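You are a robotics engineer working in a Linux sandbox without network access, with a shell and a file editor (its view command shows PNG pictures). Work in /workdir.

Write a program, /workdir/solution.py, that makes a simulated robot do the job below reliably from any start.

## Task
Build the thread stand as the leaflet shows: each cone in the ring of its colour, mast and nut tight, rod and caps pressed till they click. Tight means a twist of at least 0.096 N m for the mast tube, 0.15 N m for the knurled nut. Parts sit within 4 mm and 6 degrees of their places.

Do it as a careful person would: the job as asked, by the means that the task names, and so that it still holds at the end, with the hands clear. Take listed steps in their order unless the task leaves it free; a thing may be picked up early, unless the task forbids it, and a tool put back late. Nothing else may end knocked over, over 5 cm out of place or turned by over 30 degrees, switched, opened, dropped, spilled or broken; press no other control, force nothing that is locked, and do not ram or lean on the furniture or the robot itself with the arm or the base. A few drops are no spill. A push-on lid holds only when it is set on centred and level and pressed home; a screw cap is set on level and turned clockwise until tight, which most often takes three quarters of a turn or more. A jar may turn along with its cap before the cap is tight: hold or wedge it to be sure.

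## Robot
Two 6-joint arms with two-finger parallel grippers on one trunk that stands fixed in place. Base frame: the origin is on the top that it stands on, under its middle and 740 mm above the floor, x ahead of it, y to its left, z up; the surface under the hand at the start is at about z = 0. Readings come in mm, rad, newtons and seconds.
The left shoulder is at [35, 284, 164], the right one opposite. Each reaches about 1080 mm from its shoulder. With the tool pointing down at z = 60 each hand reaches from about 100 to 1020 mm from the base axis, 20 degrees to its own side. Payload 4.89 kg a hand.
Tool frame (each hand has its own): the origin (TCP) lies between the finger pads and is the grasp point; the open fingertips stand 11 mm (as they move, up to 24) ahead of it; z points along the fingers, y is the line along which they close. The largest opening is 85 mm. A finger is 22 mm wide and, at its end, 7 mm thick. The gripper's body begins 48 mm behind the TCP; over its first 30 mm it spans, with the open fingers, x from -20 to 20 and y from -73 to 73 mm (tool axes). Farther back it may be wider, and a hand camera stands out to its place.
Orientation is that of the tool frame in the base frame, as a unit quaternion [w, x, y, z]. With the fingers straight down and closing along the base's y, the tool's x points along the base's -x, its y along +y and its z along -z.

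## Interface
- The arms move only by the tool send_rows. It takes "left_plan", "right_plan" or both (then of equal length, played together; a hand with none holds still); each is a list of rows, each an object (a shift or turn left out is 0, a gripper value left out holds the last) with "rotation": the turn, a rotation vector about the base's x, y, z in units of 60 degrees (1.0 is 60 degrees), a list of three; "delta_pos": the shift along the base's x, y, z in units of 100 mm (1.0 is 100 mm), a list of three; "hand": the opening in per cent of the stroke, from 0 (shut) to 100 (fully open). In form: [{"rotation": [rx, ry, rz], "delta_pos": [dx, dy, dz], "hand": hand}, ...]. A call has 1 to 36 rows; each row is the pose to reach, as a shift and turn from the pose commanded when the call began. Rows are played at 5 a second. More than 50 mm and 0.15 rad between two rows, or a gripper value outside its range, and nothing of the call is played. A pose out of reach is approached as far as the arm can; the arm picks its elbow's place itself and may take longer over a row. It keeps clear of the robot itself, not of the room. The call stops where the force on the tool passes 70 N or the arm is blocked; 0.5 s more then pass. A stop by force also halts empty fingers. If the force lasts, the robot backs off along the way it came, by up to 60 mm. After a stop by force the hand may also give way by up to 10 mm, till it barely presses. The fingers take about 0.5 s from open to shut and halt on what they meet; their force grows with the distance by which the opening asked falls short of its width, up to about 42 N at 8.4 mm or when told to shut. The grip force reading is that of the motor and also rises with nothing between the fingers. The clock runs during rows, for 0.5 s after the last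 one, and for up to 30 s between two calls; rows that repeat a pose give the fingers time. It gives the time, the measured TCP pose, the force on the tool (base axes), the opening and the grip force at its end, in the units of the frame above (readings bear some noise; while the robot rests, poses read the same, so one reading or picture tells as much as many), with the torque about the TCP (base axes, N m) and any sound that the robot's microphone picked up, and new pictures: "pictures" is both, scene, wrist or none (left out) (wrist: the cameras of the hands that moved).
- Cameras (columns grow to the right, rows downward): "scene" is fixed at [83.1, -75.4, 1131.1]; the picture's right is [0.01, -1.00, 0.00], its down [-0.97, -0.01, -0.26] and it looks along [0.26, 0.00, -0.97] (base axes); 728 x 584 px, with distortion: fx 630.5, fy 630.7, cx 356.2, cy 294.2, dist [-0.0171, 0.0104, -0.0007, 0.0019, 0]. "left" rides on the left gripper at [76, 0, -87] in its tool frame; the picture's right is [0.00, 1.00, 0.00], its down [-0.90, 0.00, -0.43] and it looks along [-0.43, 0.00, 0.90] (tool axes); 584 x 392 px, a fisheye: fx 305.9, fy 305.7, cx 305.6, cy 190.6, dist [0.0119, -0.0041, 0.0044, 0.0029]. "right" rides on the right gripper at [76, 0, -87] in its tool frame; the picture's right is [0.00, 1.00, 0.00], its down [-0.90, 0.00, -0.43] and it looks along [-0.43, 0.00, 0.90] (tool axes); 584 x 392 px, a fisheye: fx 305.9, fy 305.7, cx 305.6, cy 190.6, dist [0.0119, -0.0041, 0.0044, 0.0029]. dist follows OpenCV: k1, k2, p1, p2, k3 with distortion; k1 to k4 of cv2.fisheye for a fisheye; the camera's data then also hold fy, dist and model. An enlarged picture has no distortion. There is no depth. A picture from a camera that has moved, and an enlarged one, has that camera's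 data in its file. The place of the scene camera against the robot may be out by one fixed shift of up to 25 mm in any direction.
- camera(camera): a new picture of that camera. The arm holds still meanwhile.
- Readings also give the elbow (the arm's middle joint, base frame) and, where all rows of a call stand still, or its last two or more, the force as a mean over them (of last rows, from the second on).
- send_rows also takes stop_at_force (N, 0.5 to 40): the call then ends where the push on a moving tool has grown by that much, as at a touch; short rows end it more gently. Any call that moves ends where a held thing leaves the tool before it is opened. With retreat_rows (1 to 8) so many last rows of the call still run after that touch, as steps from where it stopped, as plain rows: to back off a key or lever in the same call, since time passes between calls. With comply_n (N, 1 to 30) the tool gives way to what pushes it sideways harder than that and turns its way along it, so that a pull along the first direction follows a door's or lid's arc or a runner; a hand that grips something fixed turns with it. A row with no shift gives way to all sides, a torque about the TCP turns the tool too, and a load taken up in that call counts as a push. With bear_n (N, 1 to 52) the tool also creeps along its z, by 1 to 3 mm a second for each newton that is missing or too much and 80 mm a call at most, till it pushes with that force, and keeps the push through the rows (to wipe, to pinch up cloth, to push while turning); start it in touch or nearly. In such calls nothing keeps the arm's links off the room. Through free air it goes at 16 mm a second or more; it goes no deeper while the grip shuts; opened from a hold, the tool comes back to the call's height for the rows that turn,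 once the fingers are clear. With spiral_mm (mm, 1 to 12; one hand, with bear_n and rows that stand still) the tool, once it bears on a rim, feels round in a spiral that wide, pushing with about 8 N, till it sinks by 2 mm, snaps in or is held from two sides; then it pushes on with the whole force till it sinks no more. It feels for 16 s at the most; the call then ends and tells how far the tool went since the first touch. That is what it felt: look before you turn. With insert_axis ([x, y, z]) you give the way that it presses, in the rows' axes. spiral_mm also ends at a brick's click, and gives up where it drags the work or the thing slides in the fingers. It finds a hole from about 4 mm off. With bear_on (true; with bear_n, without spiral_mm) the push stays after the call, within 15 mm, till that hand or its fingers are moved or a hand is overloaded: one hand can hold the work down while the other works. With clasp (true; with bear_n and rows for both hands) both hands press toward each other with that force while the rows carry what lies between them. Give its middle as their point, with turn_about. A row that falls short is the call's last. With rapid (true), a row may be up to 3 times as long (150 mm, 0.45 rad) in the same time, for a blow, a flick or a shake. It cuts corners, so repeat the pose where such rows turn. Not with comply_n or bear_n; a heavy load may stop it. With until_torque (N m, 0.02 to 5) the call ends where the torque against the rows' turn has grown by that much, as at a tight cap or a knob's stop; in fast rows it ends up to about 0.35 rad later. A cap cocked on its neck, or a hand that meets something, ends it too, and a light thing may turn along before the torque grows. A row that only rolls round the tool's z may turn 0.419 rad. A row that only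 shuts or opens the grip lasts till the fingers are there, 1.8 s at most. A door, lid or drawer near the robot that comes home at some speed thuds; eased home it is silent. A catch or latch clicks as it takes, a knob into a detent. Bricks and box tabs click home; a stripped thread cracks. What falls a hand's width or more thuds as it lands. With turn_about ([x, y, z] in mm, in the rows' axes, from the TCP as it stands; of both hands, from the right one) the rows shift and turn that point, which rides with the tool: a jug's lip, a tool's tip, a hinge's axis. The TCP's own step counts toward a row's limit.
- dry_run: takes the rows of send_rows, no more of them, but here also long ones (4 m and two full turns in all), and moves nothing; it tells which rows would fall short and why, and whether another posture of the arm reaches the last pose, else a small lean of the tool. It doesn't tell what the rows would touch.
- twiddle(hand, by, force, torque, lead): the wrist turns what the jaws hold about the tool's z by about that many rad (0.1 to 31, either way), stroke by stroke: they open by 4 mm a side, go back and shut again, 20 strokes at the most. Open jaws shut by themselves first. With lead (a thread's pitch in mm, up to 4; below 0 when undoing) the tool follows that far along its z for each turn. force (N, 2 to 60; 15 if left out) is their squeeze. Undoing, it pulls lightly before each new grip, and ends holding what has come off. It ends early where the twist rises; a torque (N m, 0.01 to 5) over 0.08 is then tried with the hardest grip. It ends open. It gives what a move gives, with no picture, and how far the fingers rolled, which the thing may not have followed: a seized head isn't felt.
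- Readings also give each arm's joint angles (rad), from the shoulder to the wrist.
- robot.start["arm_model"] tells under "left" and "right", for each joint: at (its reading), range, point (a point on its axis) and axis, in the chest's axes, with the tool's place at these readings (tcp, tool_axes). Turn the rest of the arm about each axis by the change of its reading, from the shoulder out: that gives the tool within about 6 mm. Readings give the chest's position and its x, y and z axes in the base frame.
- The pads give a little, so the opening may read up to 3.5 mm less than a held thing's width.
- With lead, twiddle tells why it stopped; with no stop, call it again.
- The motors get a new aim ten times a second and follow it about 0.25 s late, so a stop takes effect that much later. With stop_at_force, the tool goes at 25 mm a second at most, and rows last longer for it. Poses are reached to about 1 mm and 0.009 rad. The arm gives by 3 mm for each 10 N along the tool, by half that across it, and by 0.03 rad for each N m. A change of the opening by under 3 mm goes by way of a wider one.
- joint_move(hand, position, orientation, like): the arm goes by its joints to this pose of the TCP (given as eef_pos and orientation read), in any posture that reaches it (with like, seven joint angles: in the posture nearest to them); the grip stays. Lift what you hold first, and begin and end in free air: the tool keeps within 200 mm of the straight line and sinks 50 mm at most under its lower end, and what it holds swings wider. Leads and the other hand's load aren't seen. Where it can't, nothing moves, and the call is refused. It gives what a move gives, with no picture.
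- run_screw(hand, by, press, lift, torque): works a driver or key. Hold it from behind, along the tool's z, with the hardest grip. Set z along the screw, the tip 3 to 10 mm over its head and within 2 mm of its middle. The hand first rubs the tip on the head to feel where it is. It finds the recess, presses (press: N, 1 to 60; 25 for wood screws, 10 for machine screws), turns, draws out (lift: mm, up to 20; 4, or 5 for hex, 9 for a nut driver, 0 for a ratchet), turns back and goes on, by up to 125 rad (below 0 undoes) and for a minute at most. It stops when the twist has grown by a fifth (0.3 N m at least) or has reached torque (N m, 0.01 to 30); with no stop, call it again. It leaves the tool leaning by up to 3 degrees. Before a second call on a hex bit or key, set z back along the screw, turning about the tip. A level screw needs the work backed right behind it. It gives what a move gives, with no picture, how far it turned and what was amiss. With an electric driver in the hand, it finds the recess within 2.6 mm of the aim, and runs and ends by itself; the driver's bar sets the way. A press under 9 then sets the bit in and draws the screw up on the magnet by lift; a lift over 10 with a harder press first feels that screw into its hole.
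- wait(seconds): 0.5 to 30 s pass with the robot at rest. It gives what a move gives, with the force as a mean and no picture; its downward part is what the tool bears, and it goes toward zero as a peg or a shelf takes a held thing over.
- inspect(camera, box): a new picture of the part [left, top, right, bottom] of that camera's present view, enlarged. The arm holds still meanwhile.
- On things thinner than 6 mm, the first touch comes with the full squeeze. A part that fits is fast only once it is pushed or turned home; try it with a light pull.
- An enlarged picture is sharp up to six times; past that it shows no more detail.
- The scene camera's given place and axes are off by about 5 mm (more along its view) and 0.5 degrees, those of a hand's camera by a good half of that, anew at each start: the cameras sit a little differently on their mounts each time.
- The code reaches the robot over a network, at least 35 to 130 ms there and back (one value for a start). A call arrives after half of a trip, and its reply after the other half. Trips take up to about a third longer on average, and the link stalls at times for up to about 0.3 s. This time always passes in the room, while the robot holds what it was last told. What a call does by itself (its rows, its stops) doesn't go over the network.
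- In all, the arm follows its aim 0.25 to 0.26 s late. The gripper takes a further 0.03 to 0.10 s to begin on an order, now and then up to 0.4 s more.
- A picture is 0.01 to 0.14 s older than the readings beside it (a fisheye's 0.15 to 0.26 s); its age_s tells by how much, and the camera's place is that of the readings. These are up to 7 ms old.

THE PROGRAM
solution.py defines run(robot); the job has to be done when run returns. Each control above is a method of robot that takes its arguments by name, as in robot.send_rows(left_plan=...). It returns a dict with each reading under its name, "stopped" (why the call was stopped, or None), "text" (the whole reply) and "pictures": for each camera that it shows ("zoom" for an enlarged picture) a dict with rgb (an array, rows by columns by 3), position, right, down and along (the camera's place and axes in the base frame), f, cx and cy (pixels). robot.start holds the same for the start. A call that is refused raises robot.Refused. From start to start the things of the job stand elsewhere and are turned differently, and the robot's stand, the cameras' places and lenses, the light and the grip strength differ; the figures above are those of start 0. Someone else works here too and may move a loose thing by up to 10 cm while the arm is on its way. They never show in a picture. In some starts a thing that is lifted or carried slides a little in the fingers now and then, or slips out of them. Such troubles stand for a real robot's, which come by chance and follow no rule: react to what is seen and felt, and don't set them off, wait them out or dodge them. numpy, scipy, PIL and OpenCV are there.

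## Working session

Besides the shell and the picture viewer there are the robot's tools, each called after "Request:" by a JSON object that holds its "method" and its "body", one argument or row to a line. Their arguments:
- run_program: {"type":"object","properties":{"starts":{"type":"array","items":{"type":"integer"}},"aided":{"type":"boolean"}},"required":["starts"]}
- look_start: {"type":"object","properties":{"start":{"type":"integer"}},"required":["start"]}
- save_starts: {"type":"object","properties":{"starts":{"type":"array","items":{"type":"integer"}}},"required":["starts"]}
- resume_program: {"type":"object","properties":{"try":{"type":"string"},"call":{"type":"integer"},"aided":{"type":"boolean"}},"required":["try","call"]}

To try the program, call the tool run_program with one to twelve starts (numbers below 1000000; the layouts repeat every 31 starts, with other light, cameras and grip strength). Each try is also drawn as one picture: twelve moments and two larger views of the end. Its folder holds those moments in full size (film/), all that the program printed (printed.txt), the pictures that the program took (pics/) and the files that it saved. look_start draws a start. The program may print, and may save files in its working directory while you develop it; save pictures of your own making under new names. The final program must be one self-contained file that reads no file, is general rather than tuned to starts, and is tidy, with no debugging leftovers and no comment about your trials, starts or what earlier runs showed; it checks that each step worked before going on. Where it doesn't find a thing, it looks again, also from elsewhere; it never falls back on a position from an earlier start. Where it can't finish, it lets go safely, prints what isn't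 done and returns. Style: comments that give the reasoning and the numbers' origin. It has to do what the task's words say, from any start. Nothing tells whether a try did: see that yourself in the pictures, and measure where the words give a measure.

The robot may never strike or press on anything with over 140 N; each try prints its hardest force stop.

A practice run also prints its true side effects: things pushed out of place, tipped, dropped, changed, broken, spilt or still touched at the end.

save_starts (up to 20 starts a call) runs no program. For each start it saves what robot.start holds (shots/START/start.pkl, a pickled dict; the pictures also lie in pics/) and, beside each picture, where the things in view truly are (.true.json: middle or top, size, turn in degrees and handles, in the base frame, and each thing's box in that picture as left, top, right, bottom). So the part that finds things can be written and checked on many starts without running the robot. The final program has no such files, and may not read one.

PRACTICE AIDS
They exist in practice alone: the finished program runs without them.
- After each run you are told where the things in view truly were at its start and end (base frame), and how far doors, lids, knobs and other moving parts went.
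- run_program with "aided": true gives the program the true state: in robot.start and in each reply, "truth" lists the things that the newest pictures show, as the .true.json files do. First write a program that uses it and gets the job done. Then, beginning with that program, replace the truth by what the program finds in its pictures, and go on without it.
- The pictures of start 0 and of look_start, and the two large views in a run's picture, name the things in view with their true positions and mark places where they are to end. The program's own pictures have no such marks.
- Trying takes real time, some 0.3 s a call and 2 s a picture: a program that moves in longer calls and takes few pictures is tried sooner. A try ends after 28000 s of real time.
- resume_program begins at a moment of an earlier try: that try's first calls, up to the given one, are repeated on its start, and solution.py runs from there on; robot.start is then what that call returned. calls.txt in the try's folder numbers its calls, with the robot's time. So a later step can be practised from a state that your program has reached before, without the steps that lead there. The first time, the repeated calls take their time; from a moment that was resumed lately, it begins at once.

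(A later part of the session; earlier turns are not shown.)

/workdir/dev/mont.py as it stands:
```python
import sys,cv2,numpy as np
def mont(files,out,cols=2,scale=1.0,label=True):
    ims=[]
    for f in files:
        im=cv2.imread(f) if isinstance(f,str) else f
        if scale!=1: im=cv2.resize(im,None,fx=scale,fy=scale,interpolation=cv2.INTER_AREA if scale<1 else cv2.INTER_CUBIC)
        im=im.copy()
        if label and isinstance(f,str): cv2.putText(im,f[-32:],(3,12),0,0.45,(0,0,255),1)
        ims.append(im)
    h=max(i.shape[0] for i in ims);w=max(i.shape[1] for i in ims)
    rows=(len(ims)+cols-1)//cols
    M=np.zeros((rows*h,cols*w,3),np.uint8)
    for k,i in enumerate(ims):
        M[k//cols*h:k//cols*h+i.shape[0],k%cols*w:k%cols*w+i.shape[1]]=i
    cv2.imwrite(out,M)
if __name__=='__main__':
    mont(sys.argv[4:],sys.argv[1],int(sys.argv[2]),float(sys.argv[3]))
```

View /workdir/v/a.png

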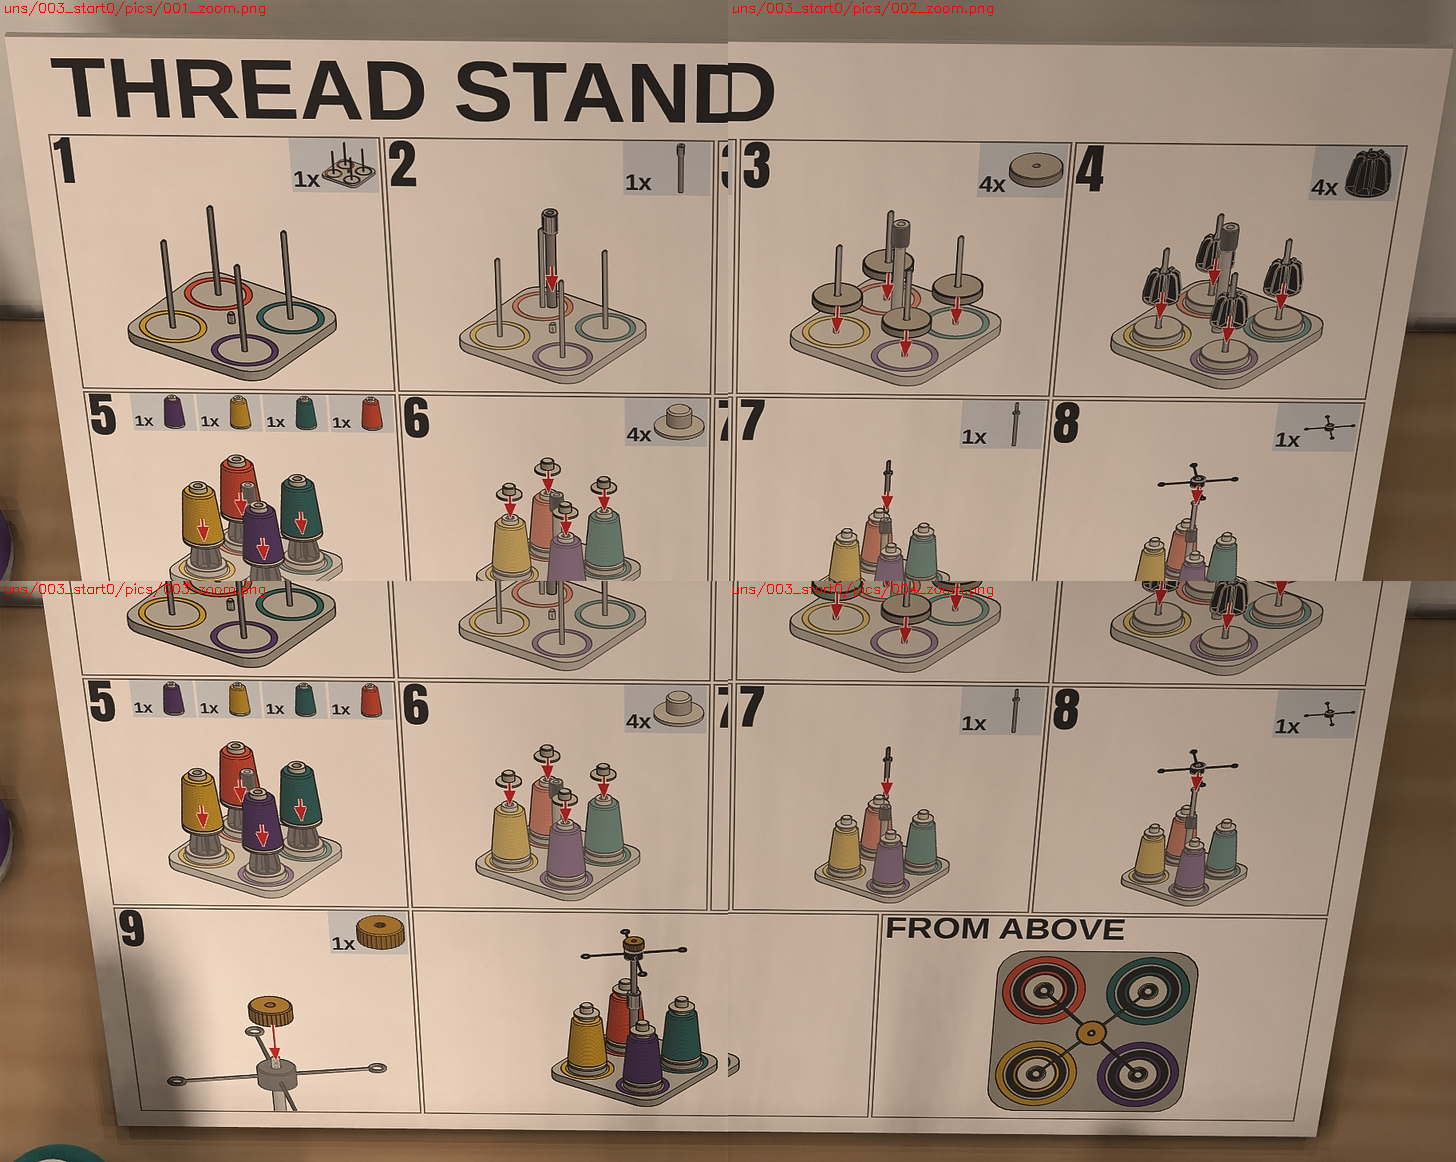

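View /workdir/v/b.png

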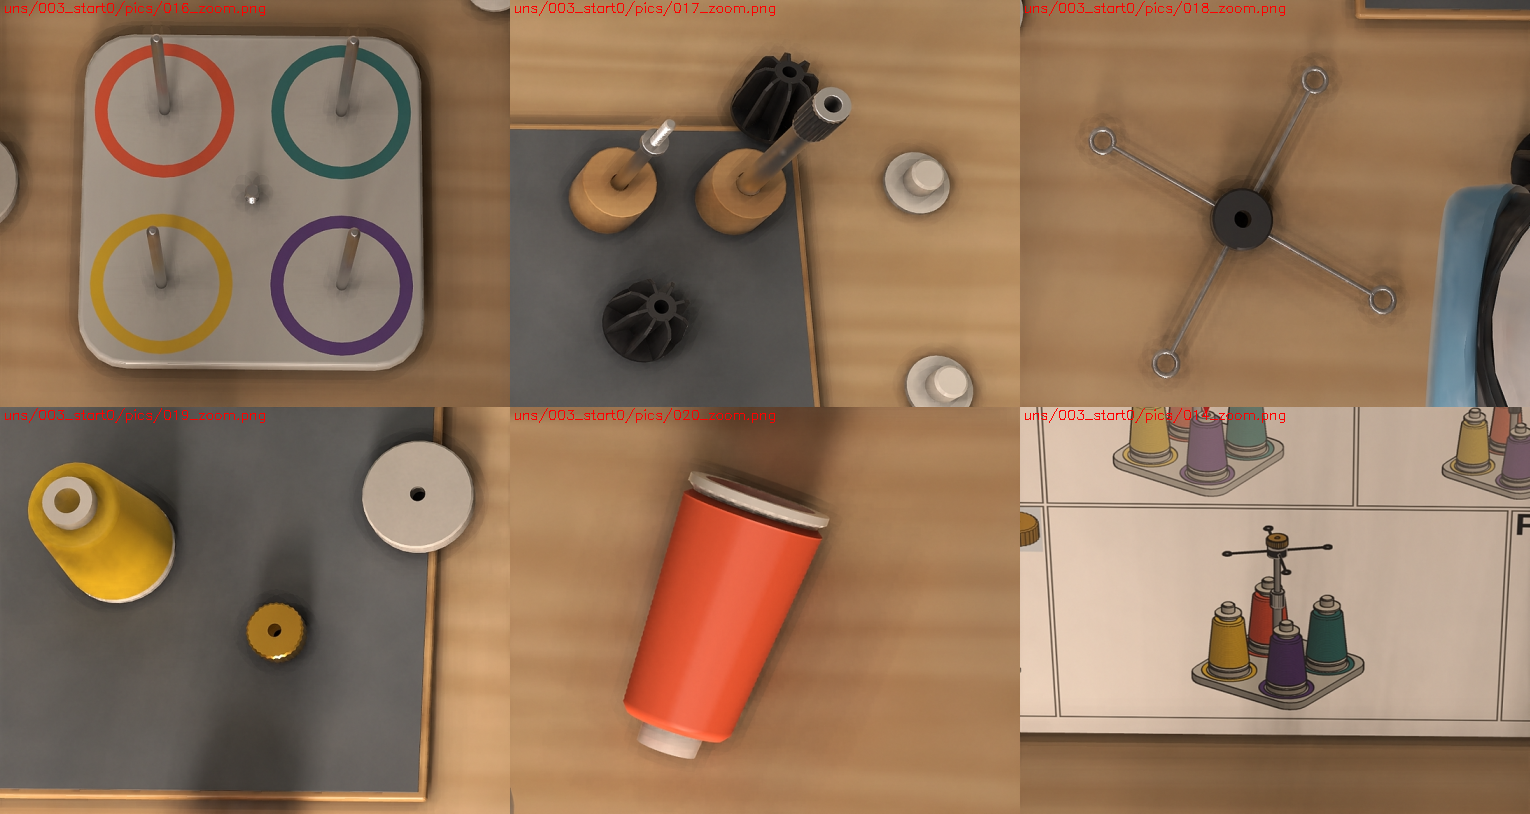

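```bash
cd /workdir; cat > dev/stats.py <<'E'
import json,pickle,numpy as np,glob
for s in range(31):
    d=pickle.load(open(f'shots/{s}/start.pkl','rb'))
    T={}
    for c in ['scene','left','right']:
        for t in json.load(open(f'shots/{s}/pics/000_{c}.true.json'))['things']:
            T[(t['name'],tuple(t['centre']))]=t
    p=d['pictures']['scene']
    print(s,'cam',p['position'].round(),p['along'].round(2),p['f'],p['rgb'].shape,d['pictures']['left']['rgb'].shape,d['pictures']['left']['f'],d['pictures']['left'].get('model'),'L',d['left_eef_pos'],'R',d['right_eef_pos'],d['chest position'], d['arm_model']['left']['point'][0])
    print('    ',len(T),'; '.join(f"{t['name'].split()[-1]} {[int(v) for v in t['centre']]} y{int(t['yaw'])} t{t['tilt']}" for t in T.values() if t['tilt']>1 or t['name'] not in('felt pad','cone holder','thread cone','spool cap')))
E
python3 dev/stats.py;  python3 dev/mont.py v/a.png 3 0.72 shots/{4,5,6,7,8,9,10,11,12}/pics/000_scene.png
```

```text
0 cam [  83.  -75. 1131.] [ 0.26  0.   -0.97] 630.5 (584, 728, 3) (392, 584, 3) 305.9 fisheye L [564.1, 192.0, 337.8] R [607.8, -357.2, 275.0] [-0.1, 0.0, 163.9] [60.0, 420.0, 0.0]
     16 base [367, -70, 71] y-90 t0; holder [524, -491, 24] y-10 t17; cone [134, 179, 23] y58 t94; guide [135, -163, 8] y-74 t0
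1 cam [ -37.  -47. 1125.] [ 0.3  -0.06 -0.95] 532.2 (584, 728, 3) (392, 584, 3) 305.9 fisheye L [386.5, -38.6, 331.5] R [451.5, -541.3, 299.5] [-0.0, 0.0, 164.0] [60.0, 420.0, 0.0]
     16 base [402, -149, 71] y-177 t0; guide [447, -388, 16] y90 t0
2 cam [ 24. 990. 468.] [ 0.33 -0.87 -0.37] 640.1 (584, 728, 3) (392, 584, 3) 305.9 fisheye L [603.7, 389.4, 280.2] R [532.1, -177.7, 296.3] [0.1, 0.1, 164.0] [60.0, 420.0, 0.0]
     16 base [402, 148, 71] y-80 t0; pad [194, 328, 14] y-79 t16; holder [262, -6, 25] y-148 t20; cone [228, 244, 54] y87 t9; guide [447, -41, 16] y-10 t0
3 cam [ -14.  -29. 1134.] [ 0.29  0.12 -0.95] 601.5 (584, 728, 3) (392, 584, 3) 305.9 fisheye L [551.8, 425.1, 273.9] R [560.7, -23.4, 318.6] [0.1, 0.1, 163.9] [60.0, 420.0, 0.0]
     16 base [402, 142, 71] y-97 t0; pad [211, 413, 12] y64 t12; guide [150, 37, 8] y89 t0
4 cam [-142. -351. 1465.] [ 0.28  0.12 -0.95] 769.9 (584, 728, 3) (392, 584, 3) 305.9 fisheye L [474.6, 10.8, 275.5] R [271.7, -758.1, 303.9] [0.0, -0.1, 163.9] [60.0, 420.0, 0.0]
     16 base [379, -157, 71] y-10 t0; pad [534, 104, 11] y36 t9; guide [576, -484, 8] y-81 t0; cap [457, -617, 14] y-69 t18
5 cam [  62.  -87. 1149.] [ 0.31  0.15 -0.94] 648.1 (584, 728, 3) (392, 584, 3) 305.9 fisheye L [619.8, 336.3, 288.0] R [542.3, -143.9, 343.3] [-0.0, -0.1, 163.9] [60.0, 420.0, 0.0]
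     16 base [393, 58, 71] y-83 t0; cone [465, 144, 39] y-16 t94; guide [447, -138, 16] y90 t0
6 cam [  35.   -7. 1140.] [ 0.28 -0.02 -0.96] 534.8 (584, 728, 3) (392, 584, 3) 305.9 fisheye L [523.3, 202.8, 247.1] R [582.1, -254.0, 261.3] [0.0, 0.1, 164.1] [60.0, 420.0, 0.0]
     16 base [223, 24, 71] y-179 t0; guide [382, -252, 16] y96 t0; cap [519, -237, 15] y-153 t22
7 cam [  13. -161. 1137.] [ 0.33  0.13 -0.93] 644.7 (584, 728, 3) (392, 584, 3) 305.9 fisheye L [542.8, 141.8, 345.3] R [496.1, -336.4, 296.2] [0.1, 0.1, 164.0] [60.0, 420.0, 0.0]
     16 base [335, -14, 71] y-92 t0; cone [490, 276, 54] y135 t11; pad [153, 271, 10] y-85 t9; guide [399, -248, 16] y78 t0; cap [162, -265, 14] y71 t19
8 cam [-95. 869. 660.] [ 0.43 -0.66 -0.62] 623.3 (584, 728, 3) (392, 584, 3) 305.9 fisheye L [352.3, 318.0, 325.7] R [558.2, -57.2, 281.5] [0.1, -0.1, 164.0] [60.0, 420.0, 0.0]
     16 base [336, 63, 71] y-90 t0; cone [458, 523, 23] y159 t94; cone [537, 408, 54] y-91 t11; pad [199, 219, 10] y-88 t9; guide [447, -188, 16] y90 t0
9 cam [  56. -120. 1187.] [ 0.27 -0.07 -0.96] 453.4 (584, 728, 3) (392, 584, 3) 305.9 fisheye L [619.2, 227.6, 273.3] R [431.7, -682.1, 371.4] [-0.1, 0.0, 163.9] [60.0, 420.0, 0.0]
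     16 base [284, -74, 71] y78 t0; guide [119, -281, 8] y-80 t0
10 cam [ -73.   20. 1178.] [ 0.24 -0.23 -0.94] 574.1 (584, 728, 3) (392, 584, 3) 305.9 fisheye L [385.6, -46.9, 303.5] R [410.9, -498.6, 320.3] [0.1, -0.0, 163.9] [60.0, 420.0, 0.0]
     16 base [427, -160, 71] y-91 t0; cone [273, 325, 23] y23 t94; cone [121, 41, 23] y84 t94; guide [384, -355, 16] y-76 t0
11 cam [  22.   73. 1142.] [ 0.24  0.01 -0.97] 610.4 (584, 728, 3) (392, 584, 3) 305.9 fisheye L [502.9, 249.1, 297.5] R [593.1, -177.4, 331.5] [0.1, 0.2, 164.1] [60.0, 420.0, 0.0]
     16 base [327, 121, 71] y-175 t0; cone [515, 575, 54] y-33 t11; guide [447, -88, 16] y90 t0
12 cam [  31.  148. 1184.] [ 0.25 -0.07 -0.97] 651.7 (584, 728, 3) (392, 584, 3) 305.9 fisheye L [501.6, 353.7, 297.5] R [555.3, -79.2, 271.2] [-0.1, -0.1, 163.9] [60.0, 420.0, 0.0]
     16 base [356, 47, 71] y169 t0; holder [370, -98, 23] y-2 t14; pad [215, 332, 12] y-10 t14; guide [360, -197, 16] y-90 t0
13 cam [  47.   98. 1127.] [ 0.18 -0.03 -0.98] 550.2 (584, 728, 3) (392, 584, 3) 305.9 fisheye L [554.6, 443.8, 281.6] R [558.7, -51.8, 321.0] [-0.0, 0.2, 163.9] [60.0, 420.0, 0.0]
     16 base [401, 42, 71] y-84 t0; cone [283, 484, 55] y92 t13; guide [447, -188, 16] y90 t0; cap [369, -417, 14] y-81 t17
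14 cam [-258. 1616.  882.] [ 0.36 -0.81 -0.47] 769.9 (584, 728, 3) (392, 584, 3) 305.9 fisheye L [458.2, 386.4, 307.8] R [475.0, -5.4, 280.0] [-0.0, -0.0, 164.2] [60.0, 420.0, 0.0]
     16 base [374, 118, 71] y-93 t0; pad [208, 434, 11] y-31 t11; pad [265, 263, 12] y4 t12; cone [539, 443, 54] y95 t10; guide [447, -88, 16] y90 t0
15 cam [-725. 1925.  971.] [ 0.49 -0.78 -0.39] 769.9 (584, 728, 3) (392, 584, 3) 305.9 fisheye L [467.8, 454.3, 258.8] R [552.2, -98.9, 252.8] [0.0, 0.1, 163.9] [60.0, 420.0, 0.0]
     16 base [341, 121, 71] y-91 t0; pad [435, 273, 14] y-77 t17; cone [199, 430, 54] y-68 t11; guide [447, -88, 16] y90 t0; cap [281, -5, 15] y-176 t19
16 cam [-83. 880. 697.] [ 0.37 -0.69 -0.62] 525.2 (584, 728, 3) (392, 584, 3) 305.9 fisheye L [462.7, 469.2, 344.4] R [386.8, 36.3, 307.6] [0.1, -0.1, 164.0] [60.0, 420.0, 0.0]
     16 base [400, 123, 71] y-101 t0; pad [380, 568, 13] y83 t14; guide [447, -88, 16] y90 t0
17 cam [-84.   9. 819.] [ 0.46  0.05 -0.89] 277.1 (584, 728, 3) (392, 584, 3) 305.9 fisheye L [653.3, 281.8, 272.0] R [386.6, 40.2, 336.2] [0.1, 0.1, 164.0] [60.0, 420.0, 0.0]
     16 base [383, 131, 71] y-145 t0; guide [447, -88, 16] y90 t0
18 cam [ -77.  206. 1118.] [ 0.38 -0.27 -0.88] 597.8 (584, 728, 3) (392, 584, 3) 305.9 fisheye L [530.8, 181.8, 283.3] R [610.7, -424.9, 311.7] [-0.1, 0.0, 164.1] [60.0, 420.0, 0.0]
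     16 base [376, 46, 71] y-95 t0; cone [574, 395, 23] y82 t94; holder [213, -328, 25] y-59 t20; guide [426, -171, 16] y-102 t0
19 cam [  78.  223. 1118.] [ 0.3  -0.23 -0.92] 702.6 (584, 728, 3) (392, 584, 3) 305.9 fisheye L [631.0, 250.5, 305.9] R [575.6, -256.2, 285.1] [0.2, 0.1, 164.1] [60.0, 420.0, 0.0]
     16 base [267, -67, 71] y-161 t0; guide [447, -288, 16] y90 t0
20 cam [-100.  243. 1442.] [ 0.31 -0.24 -0.92] 769.9 (584, 728, 3) (392, 584, 3) 305.9 fisheye L [472.1, -49.6, 286.7] R [345.5, -502.1, 314.2] [0.0, -0.0, 163.8] [60.0, 420.0, 0.0]
     16 base [368, -176, 71] y-91 t0; pad [483, -33, 12] y12 t13; guide [447, -388, 16] y90 t0
21 cam [ -89.  118. 1431.] [ 0.29 -0.17 -0.94] 751.0 (584, 728, 3) (392, 584, 3) 305.9 fisheye L [558.6, 52.0, 332.1] R [248.5, -767.6, 283.1] [-0.0, 0.0, 164.2] [60.0, 420.0, 0.0]
     16 base [392, -171, 71] y-87 t0; guide [357, -371, 16] y-91 t0
22 cam [-126. -384. 1496.] [ 0.27  0.15 -0.95] 769.9 (584, 728, 3) (392, 584, 3) 305.9 fisheye L [474.6, 14.8, 273.6] R [250.6, -768.1, 257.3] [-0.0, 0.2, 163.9] [60.0, 420.0, 0.0]
     16 base [380, -145, 71] y-94 t0; holder [523, -483, 25] y89 t18; guide [393, -353, 16] y89 t0
23 cam [  -6.  149. 1153.] [ 0.3  -0.19 -0.93] 552.5 (584, 728, 3) (392, 584, 3) 305.9 fisheye L [509.0, 235.9, 308.2] R [590.3, -367.3, 285.2] [-0.0, 0.1, 164.0] [60.0, 420.0, 0.0]
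     16 base [239, 16, 71] y-98 t0; cone [404, 498, 54] y135 t9; pad [263, 484, 12] y-110 t12; guide [447, -188, 16] y90 t0; cap [207, -196, 13] y-120 t15
24 cam [ 50. 832. 522.] [ 0.27 -0.85 -0.46] 635.5 (584, 728, 3) (392, 584, 3) 305.9 fisheye L [559.2, 44.9, 341.9] R [147.0, -627.2, 271.8] [0.0, 0.0, 163.9] [60.0, 420.0, 0.0]
     16 base [347, -63, 71] y-89 t0; pad [456, 383, 11] y-18 t10; guide [234, -253, 16] y36 t0; cap [524, -469, 14] y-8 t17
25 cam [  30.  102. 1106.] [ 0.35 -0.2  -0.92] 558.1 (584, 728, 3) (392, 584, 3) 305.9 fisheye L [545.6, 130.6, 253.0] R [651.5, -461.9, 309.5] [0.1, 0.3, 164.2] [60.0, 420.0, 0.0]
     16 base [418, -73, 71] y-6 t0; guide [447, -288, 16] y90 t0; cap [216, -276, 15] y177 t23
26 cam [-268.  886. 1562.] [ 0.33 -0.47 -0.82] 769.9 (584, 728, 3) (392, 584, 3) 305.9 fisheye L [529.8, 184.4, 318.0] R [546.9, -264.2, 314.9] [-0.1, -0.1, 164.0] [60.0, 420.0, 0.0]
     16 base [384, 13, 71] y-97 t0; pad [266, 481, 11] y161 t11; cone [212, 176, 54] y-161 t11; guide [409, -215, 16] y1 t0
27 cam [   3.   -5. 1131.] [ 0.22 -0.15 -0.96] 557.0 (584, 728, 3) (392, 584, 3) 305.9 fisheye L [470.3, -64.3, 256.0] R [298.7, -772.4, 244.1] [-0.0, -0.0, 163.9] [60.0, 420.0, 0.0]
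     16 base [333, -177, 71] y171 t0; cone [334, 331, 23] y178 t94; cone [190, 92, 54] y133 t9; guide [447, -388, 16] y90 t0
28 cam [ 26. 962. 792.] [ 0.31 -0.65 -0.7 ] 548.2 (584, 728, 3) (392, 584, 3) 305.9 fisheye L [567.9, 564.5, 278.8] R [474.5, 18.2, 314.4] [0.0, -0.1, 164.1] [60.0, 420.0, 0.0]
     16 base [268, 190, 71] y-90 t0; cone [233, 638, 54] y-110 t11; guide [383, -7, 16] y92 t0
29 cam [  12. -163. 1120.] [ 0.27  0.19 -0.94] 575.0 (584, 728, 3) (392, 584, 3) 305.9 fisheye L [549.8, 112.3, 283.7] R [513.2, -282.0, 271.9] [-0.0, 0.1, 164.2] [60.0, 420.0, 0.0]
     16 base [331, 38, 71] y-93 t0; guide [397, -188, 16] y90 t0
30 cam [-400. 1196.  507.] [ 0.57 -0.76 -0.31] 769.9 (584, 728, 3) (392, 584, 3) 305.9 fisheye L [591.2, 490.3, 306.2] R [557.8, -60.0, 294.9] [0.0, 0.0, 163.9] [60.0, 420.0, 0.0]
     16 base [367, 142, 71] y-97 t0; pad [280, 578, 11] y174 t12; guide [454, -43, 16] y7 t0
```

View /workdir/v/a.png

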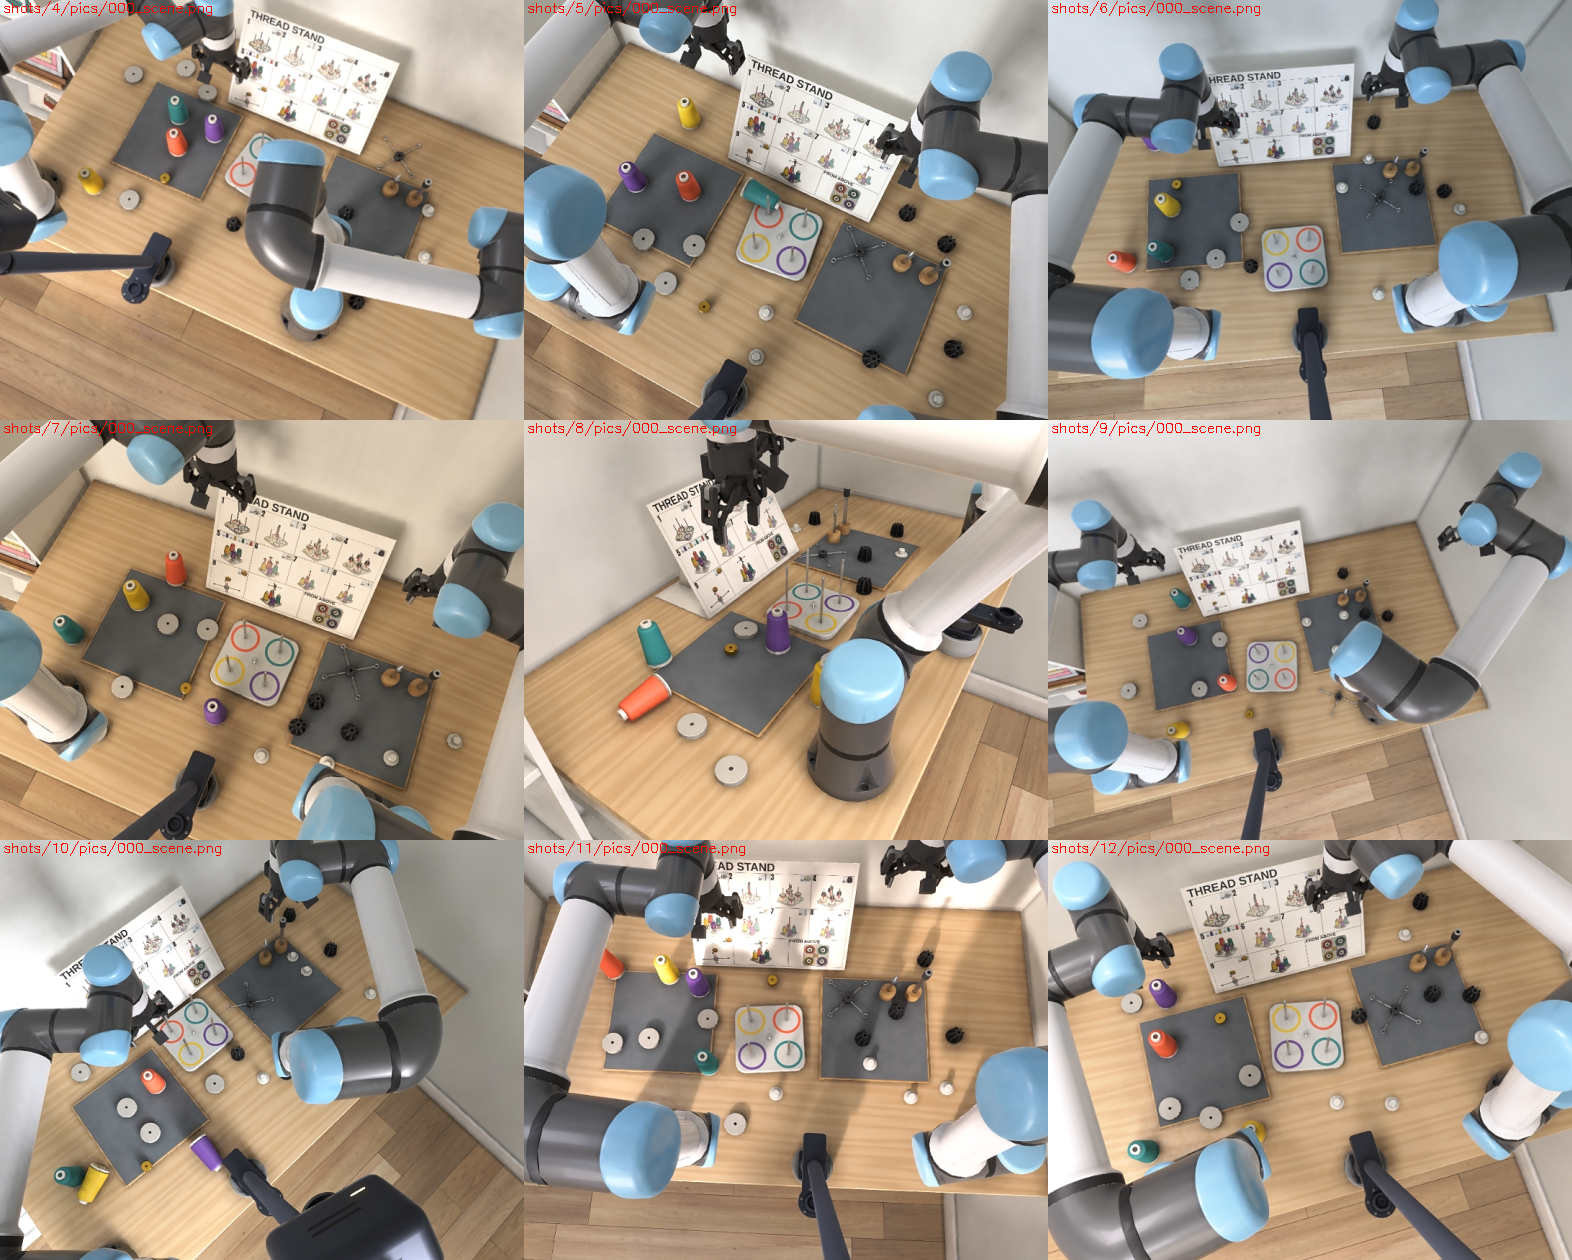

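```bash
cd /workdir; python3 dev/mont.py v/a.png 3 0.72 shots/{13,14,15,16,17,18,19,20,21}/pics/000_scene.png;python3 dev/mont.py v/b.png 3 0.72 shots/{22,23,24,25,26,27,28,29,30}/pics/000_scene.png
cat > dev/stats2.py <<'E'
import json,pickle,numpy as np,glob
for s in range(31):
    T={}
    for c in ['scene','left','right']:
        for t in json.load(open(f'shots/{s}/pics/000_{c}.true.json'))['things']:
            T[(t['name'],tuple(t['centre']))]=t
    o=''
    for n in ['base','pad','cone','holder','cap']:
        o+=' '+n+' '+' '.join('%d,%d'%tuple(t['centre'][:2]) for t in T.values() if t['name'].endswith(n))
    print(s,o)
E
python3 dev/stats2.py
```

```text
0  base 367,-70 pad 509,397 374,84 383,423 176,349 cone 134,179 472,142 347,234 647,213 holder 524,-491 156,-302 395,-410 308,-303 cap 223,-51 480,-572
1  base 402,-149 pad 248,333 159,158 647,238 112,-97 cone 391,0 575,96 346,338 267,47 holder 223,-162 403,-284 404,-686 222,-697 cap 134,-536 216,-233
2  base 402,148 pad 343,326 215,168 194,328 454,329 cone 345,421 551,524 312,511 228,244 holder 612,-202 278,-200 395,-179 262,-6 cap 276,-285 336,-49
3  base 402,142 pad 609,507 211,413 438,630 503,405 cone 318,661 463,530 322,490 414,302 holder 561,-135 309,-46 478,-366 441,-29 cap 169,-248 389,-301
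4  base 379,-157 pad 500,336 584,201 534,104 143,159 cone 341,105 432,147 141,272 423,27 holder 139,-525 199,-137 203,-223 352,-408 cap 329,-651 457,-617
5  base 393,58 pad 275,242 161,259 231,366 cone 400,328 465,144 591,441 357,470 holder 333,-434 223,-267 604,-210 570,-330 cap 209,3 427,-431 210,-437
6  base 223,24 pad 640,308 344,180 186,334 240,254 cone 251,519 271,407 408,387 637,444 holder 210,154 390,-456 404,-369 645,-271 cap 519,-237 429,-142
7  base 335,-14 pad 32,284 347,236 153,271 371,133 cone 490,276 232,458 380,338 177,28 holder 219,-170 253,-292 295,-193 cap 162,-265 328,-537 232,-403
8  base 336,63 pad 424,228 343,509 199,219 221,547 cone 458,523 537,408 169,314 332,232 holder 335,-239 592,-394 319,-453 269,-92 cap 617,-314 253,-320
9  base 284,-74 pad 265,196 576,380 428,93 320,448 cone 259,89 615,207 140,282 462,203 holder 368,-546 195,-422 581,-428 395,-463 cap 139,-504 412,-385
10  base 427,-160 pad 278,123 265,-104 381,129 563,168 cone 380,25 325,351 273,325 121,41 holder 350,-679 147,-282 540,-676 289,-216 cap 182,-222 416,-571
11  base 327,121 pad 313,445 373,291 296,542 95,199 cone 515,575 247,279 500,410 465,322 holder 414,-220 576,-306 355,-376 335,-129 cap 268,-148 179,98
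12  base 356,47 pad 263,425 291,213 215,332 569,470 cone 422,403 175,501 150,237 557,378 holder 370,-98 649,-370 375,-305 345,-404 cap 168,19 229,-391
13  base 401,42 pad 373,338 601,343 187,253 192,469 cone 494,517 484,199 283,484 112,108 holder 345,-343 300,-232 174,-178 276,-352 cap 165,-26 369,-417
14  base 374,118 pad 367,300 208,434 174,564 265,263 cone 349,392 618,515 384,555 539,443 holder 229,192 609,-177 334,-379 235,-189 cap 134,-276 98,-181
15  base 341,121 pad 435,273 476,642 95,202 193,226 cone 667,414 274,633 199,430 480,379 holder 220,-342 528,-340 565,-150 614,-272 cap 281,-5 123,-265
16  base 400,123 pad 222,414 607,426 380,568 319,279 cone 310,444 176,497 565,593 442,286 holder 253,-23 277,-129 147,44 cap 349,-402 163,-332 123,-241
17  base 383,131 pad 334,410 332,501 240,549 240,437 cone 418,511 567,404 157,269 581,592 holder 347,-49 361,-276 133,-289 564,-167 cap 246,-209 106,30
18  base 376,46 pad 443,524 313,234 369,378 272,526 cone 574,395 421,248 168,322 213,94 holder 156,-243 134,-41 213,-328 346,-332 cap 312,-118 263,-190
19  base 267,-67 pad 485,321 347,123 140,160 cone 430,464 493,219 346,450 465,122 holder 343,-301 279,-491 278,-395 336,-607 cap 491,-83 201,-358 439,-173
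20  base 368,-176 pad 160,174 161,-27 452,189 483,-33 cone 374,60 439,347 612,219 460,87 holder 174,-148 382,-662 243,-603 326,-584 cap 142,-542 108,-225
21  base 392,-171 pad 299,135 409,315 481,90 73,161 cone 664,105 340,1 462,196 212,-198 holder 141,-574 267,-583 622,-484 616,-641 cap 380,-695 405,-489
22  base 380,-145 pad 348,141 258,350 384,321 173,222 cone 477,331 612,120 340,31 200,-124 holder 523,-483 372,-690 418,-533 107,-546 cap 191,-346 149,-251
23  base 239,16 pad 332,302 560,315 263,484 251,407 cone 529,493 404,498 124,189 407,-6 holder 375,-298 392,-371 594,-324 185,-263 cap 207,-196 285,-314
24  base 347,-63 pad 178,-6 181,125 456,383 cone 485,226 598,286 339,434 424,108 holder 395,-275 191,-88 299,-401 86,-535 cap 419,-391 380,-599 524,-469
25  base 418,-73 pad 454,327 237,-2 284,434 350,297 cone 573,214 130,143 376,444 465,213 holder 145,-261 233,-470 402,-394 578,-455 cap 337,-352 216,-276
26  base 384,13 pad 414,535 348,185 266,481 159,61 cone 386,360 282,383 212,176 434,241 holder 555,-415 147,-279 556,-278 306,-162 cap 292,-290 230,-34
27  base 333,-177 pad 140,178 160,-187 229,327 285,112 cone 669,122 454,27 334,331 190,92 holder 229,-20 138,-530 659,-501 562,-464 cap 488,-167 177,-392
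28  base 268,190 pad 356,698 355,363 204,443 113,247 cone 299,446 188,538 233,638 425,277 holder 422,150 203,-177 365,-116 450,-285 cap 93,-134 274,-287
29  base 331,38 pad 186,407 160,134 403,416 211,289 cone 600,321 415,320 257,196 115,240 holder 481,-455 225,-179 64,-218 210,-404 cap 296,-163 372,-315
30  base 367,142 pad 602,525 196,129 280,578 381,378 cone 501,446 182,606 262,381 404,522 holder 90,-166 305,-25 629,-117 166,-284 cap 175,-13 278,-199
```

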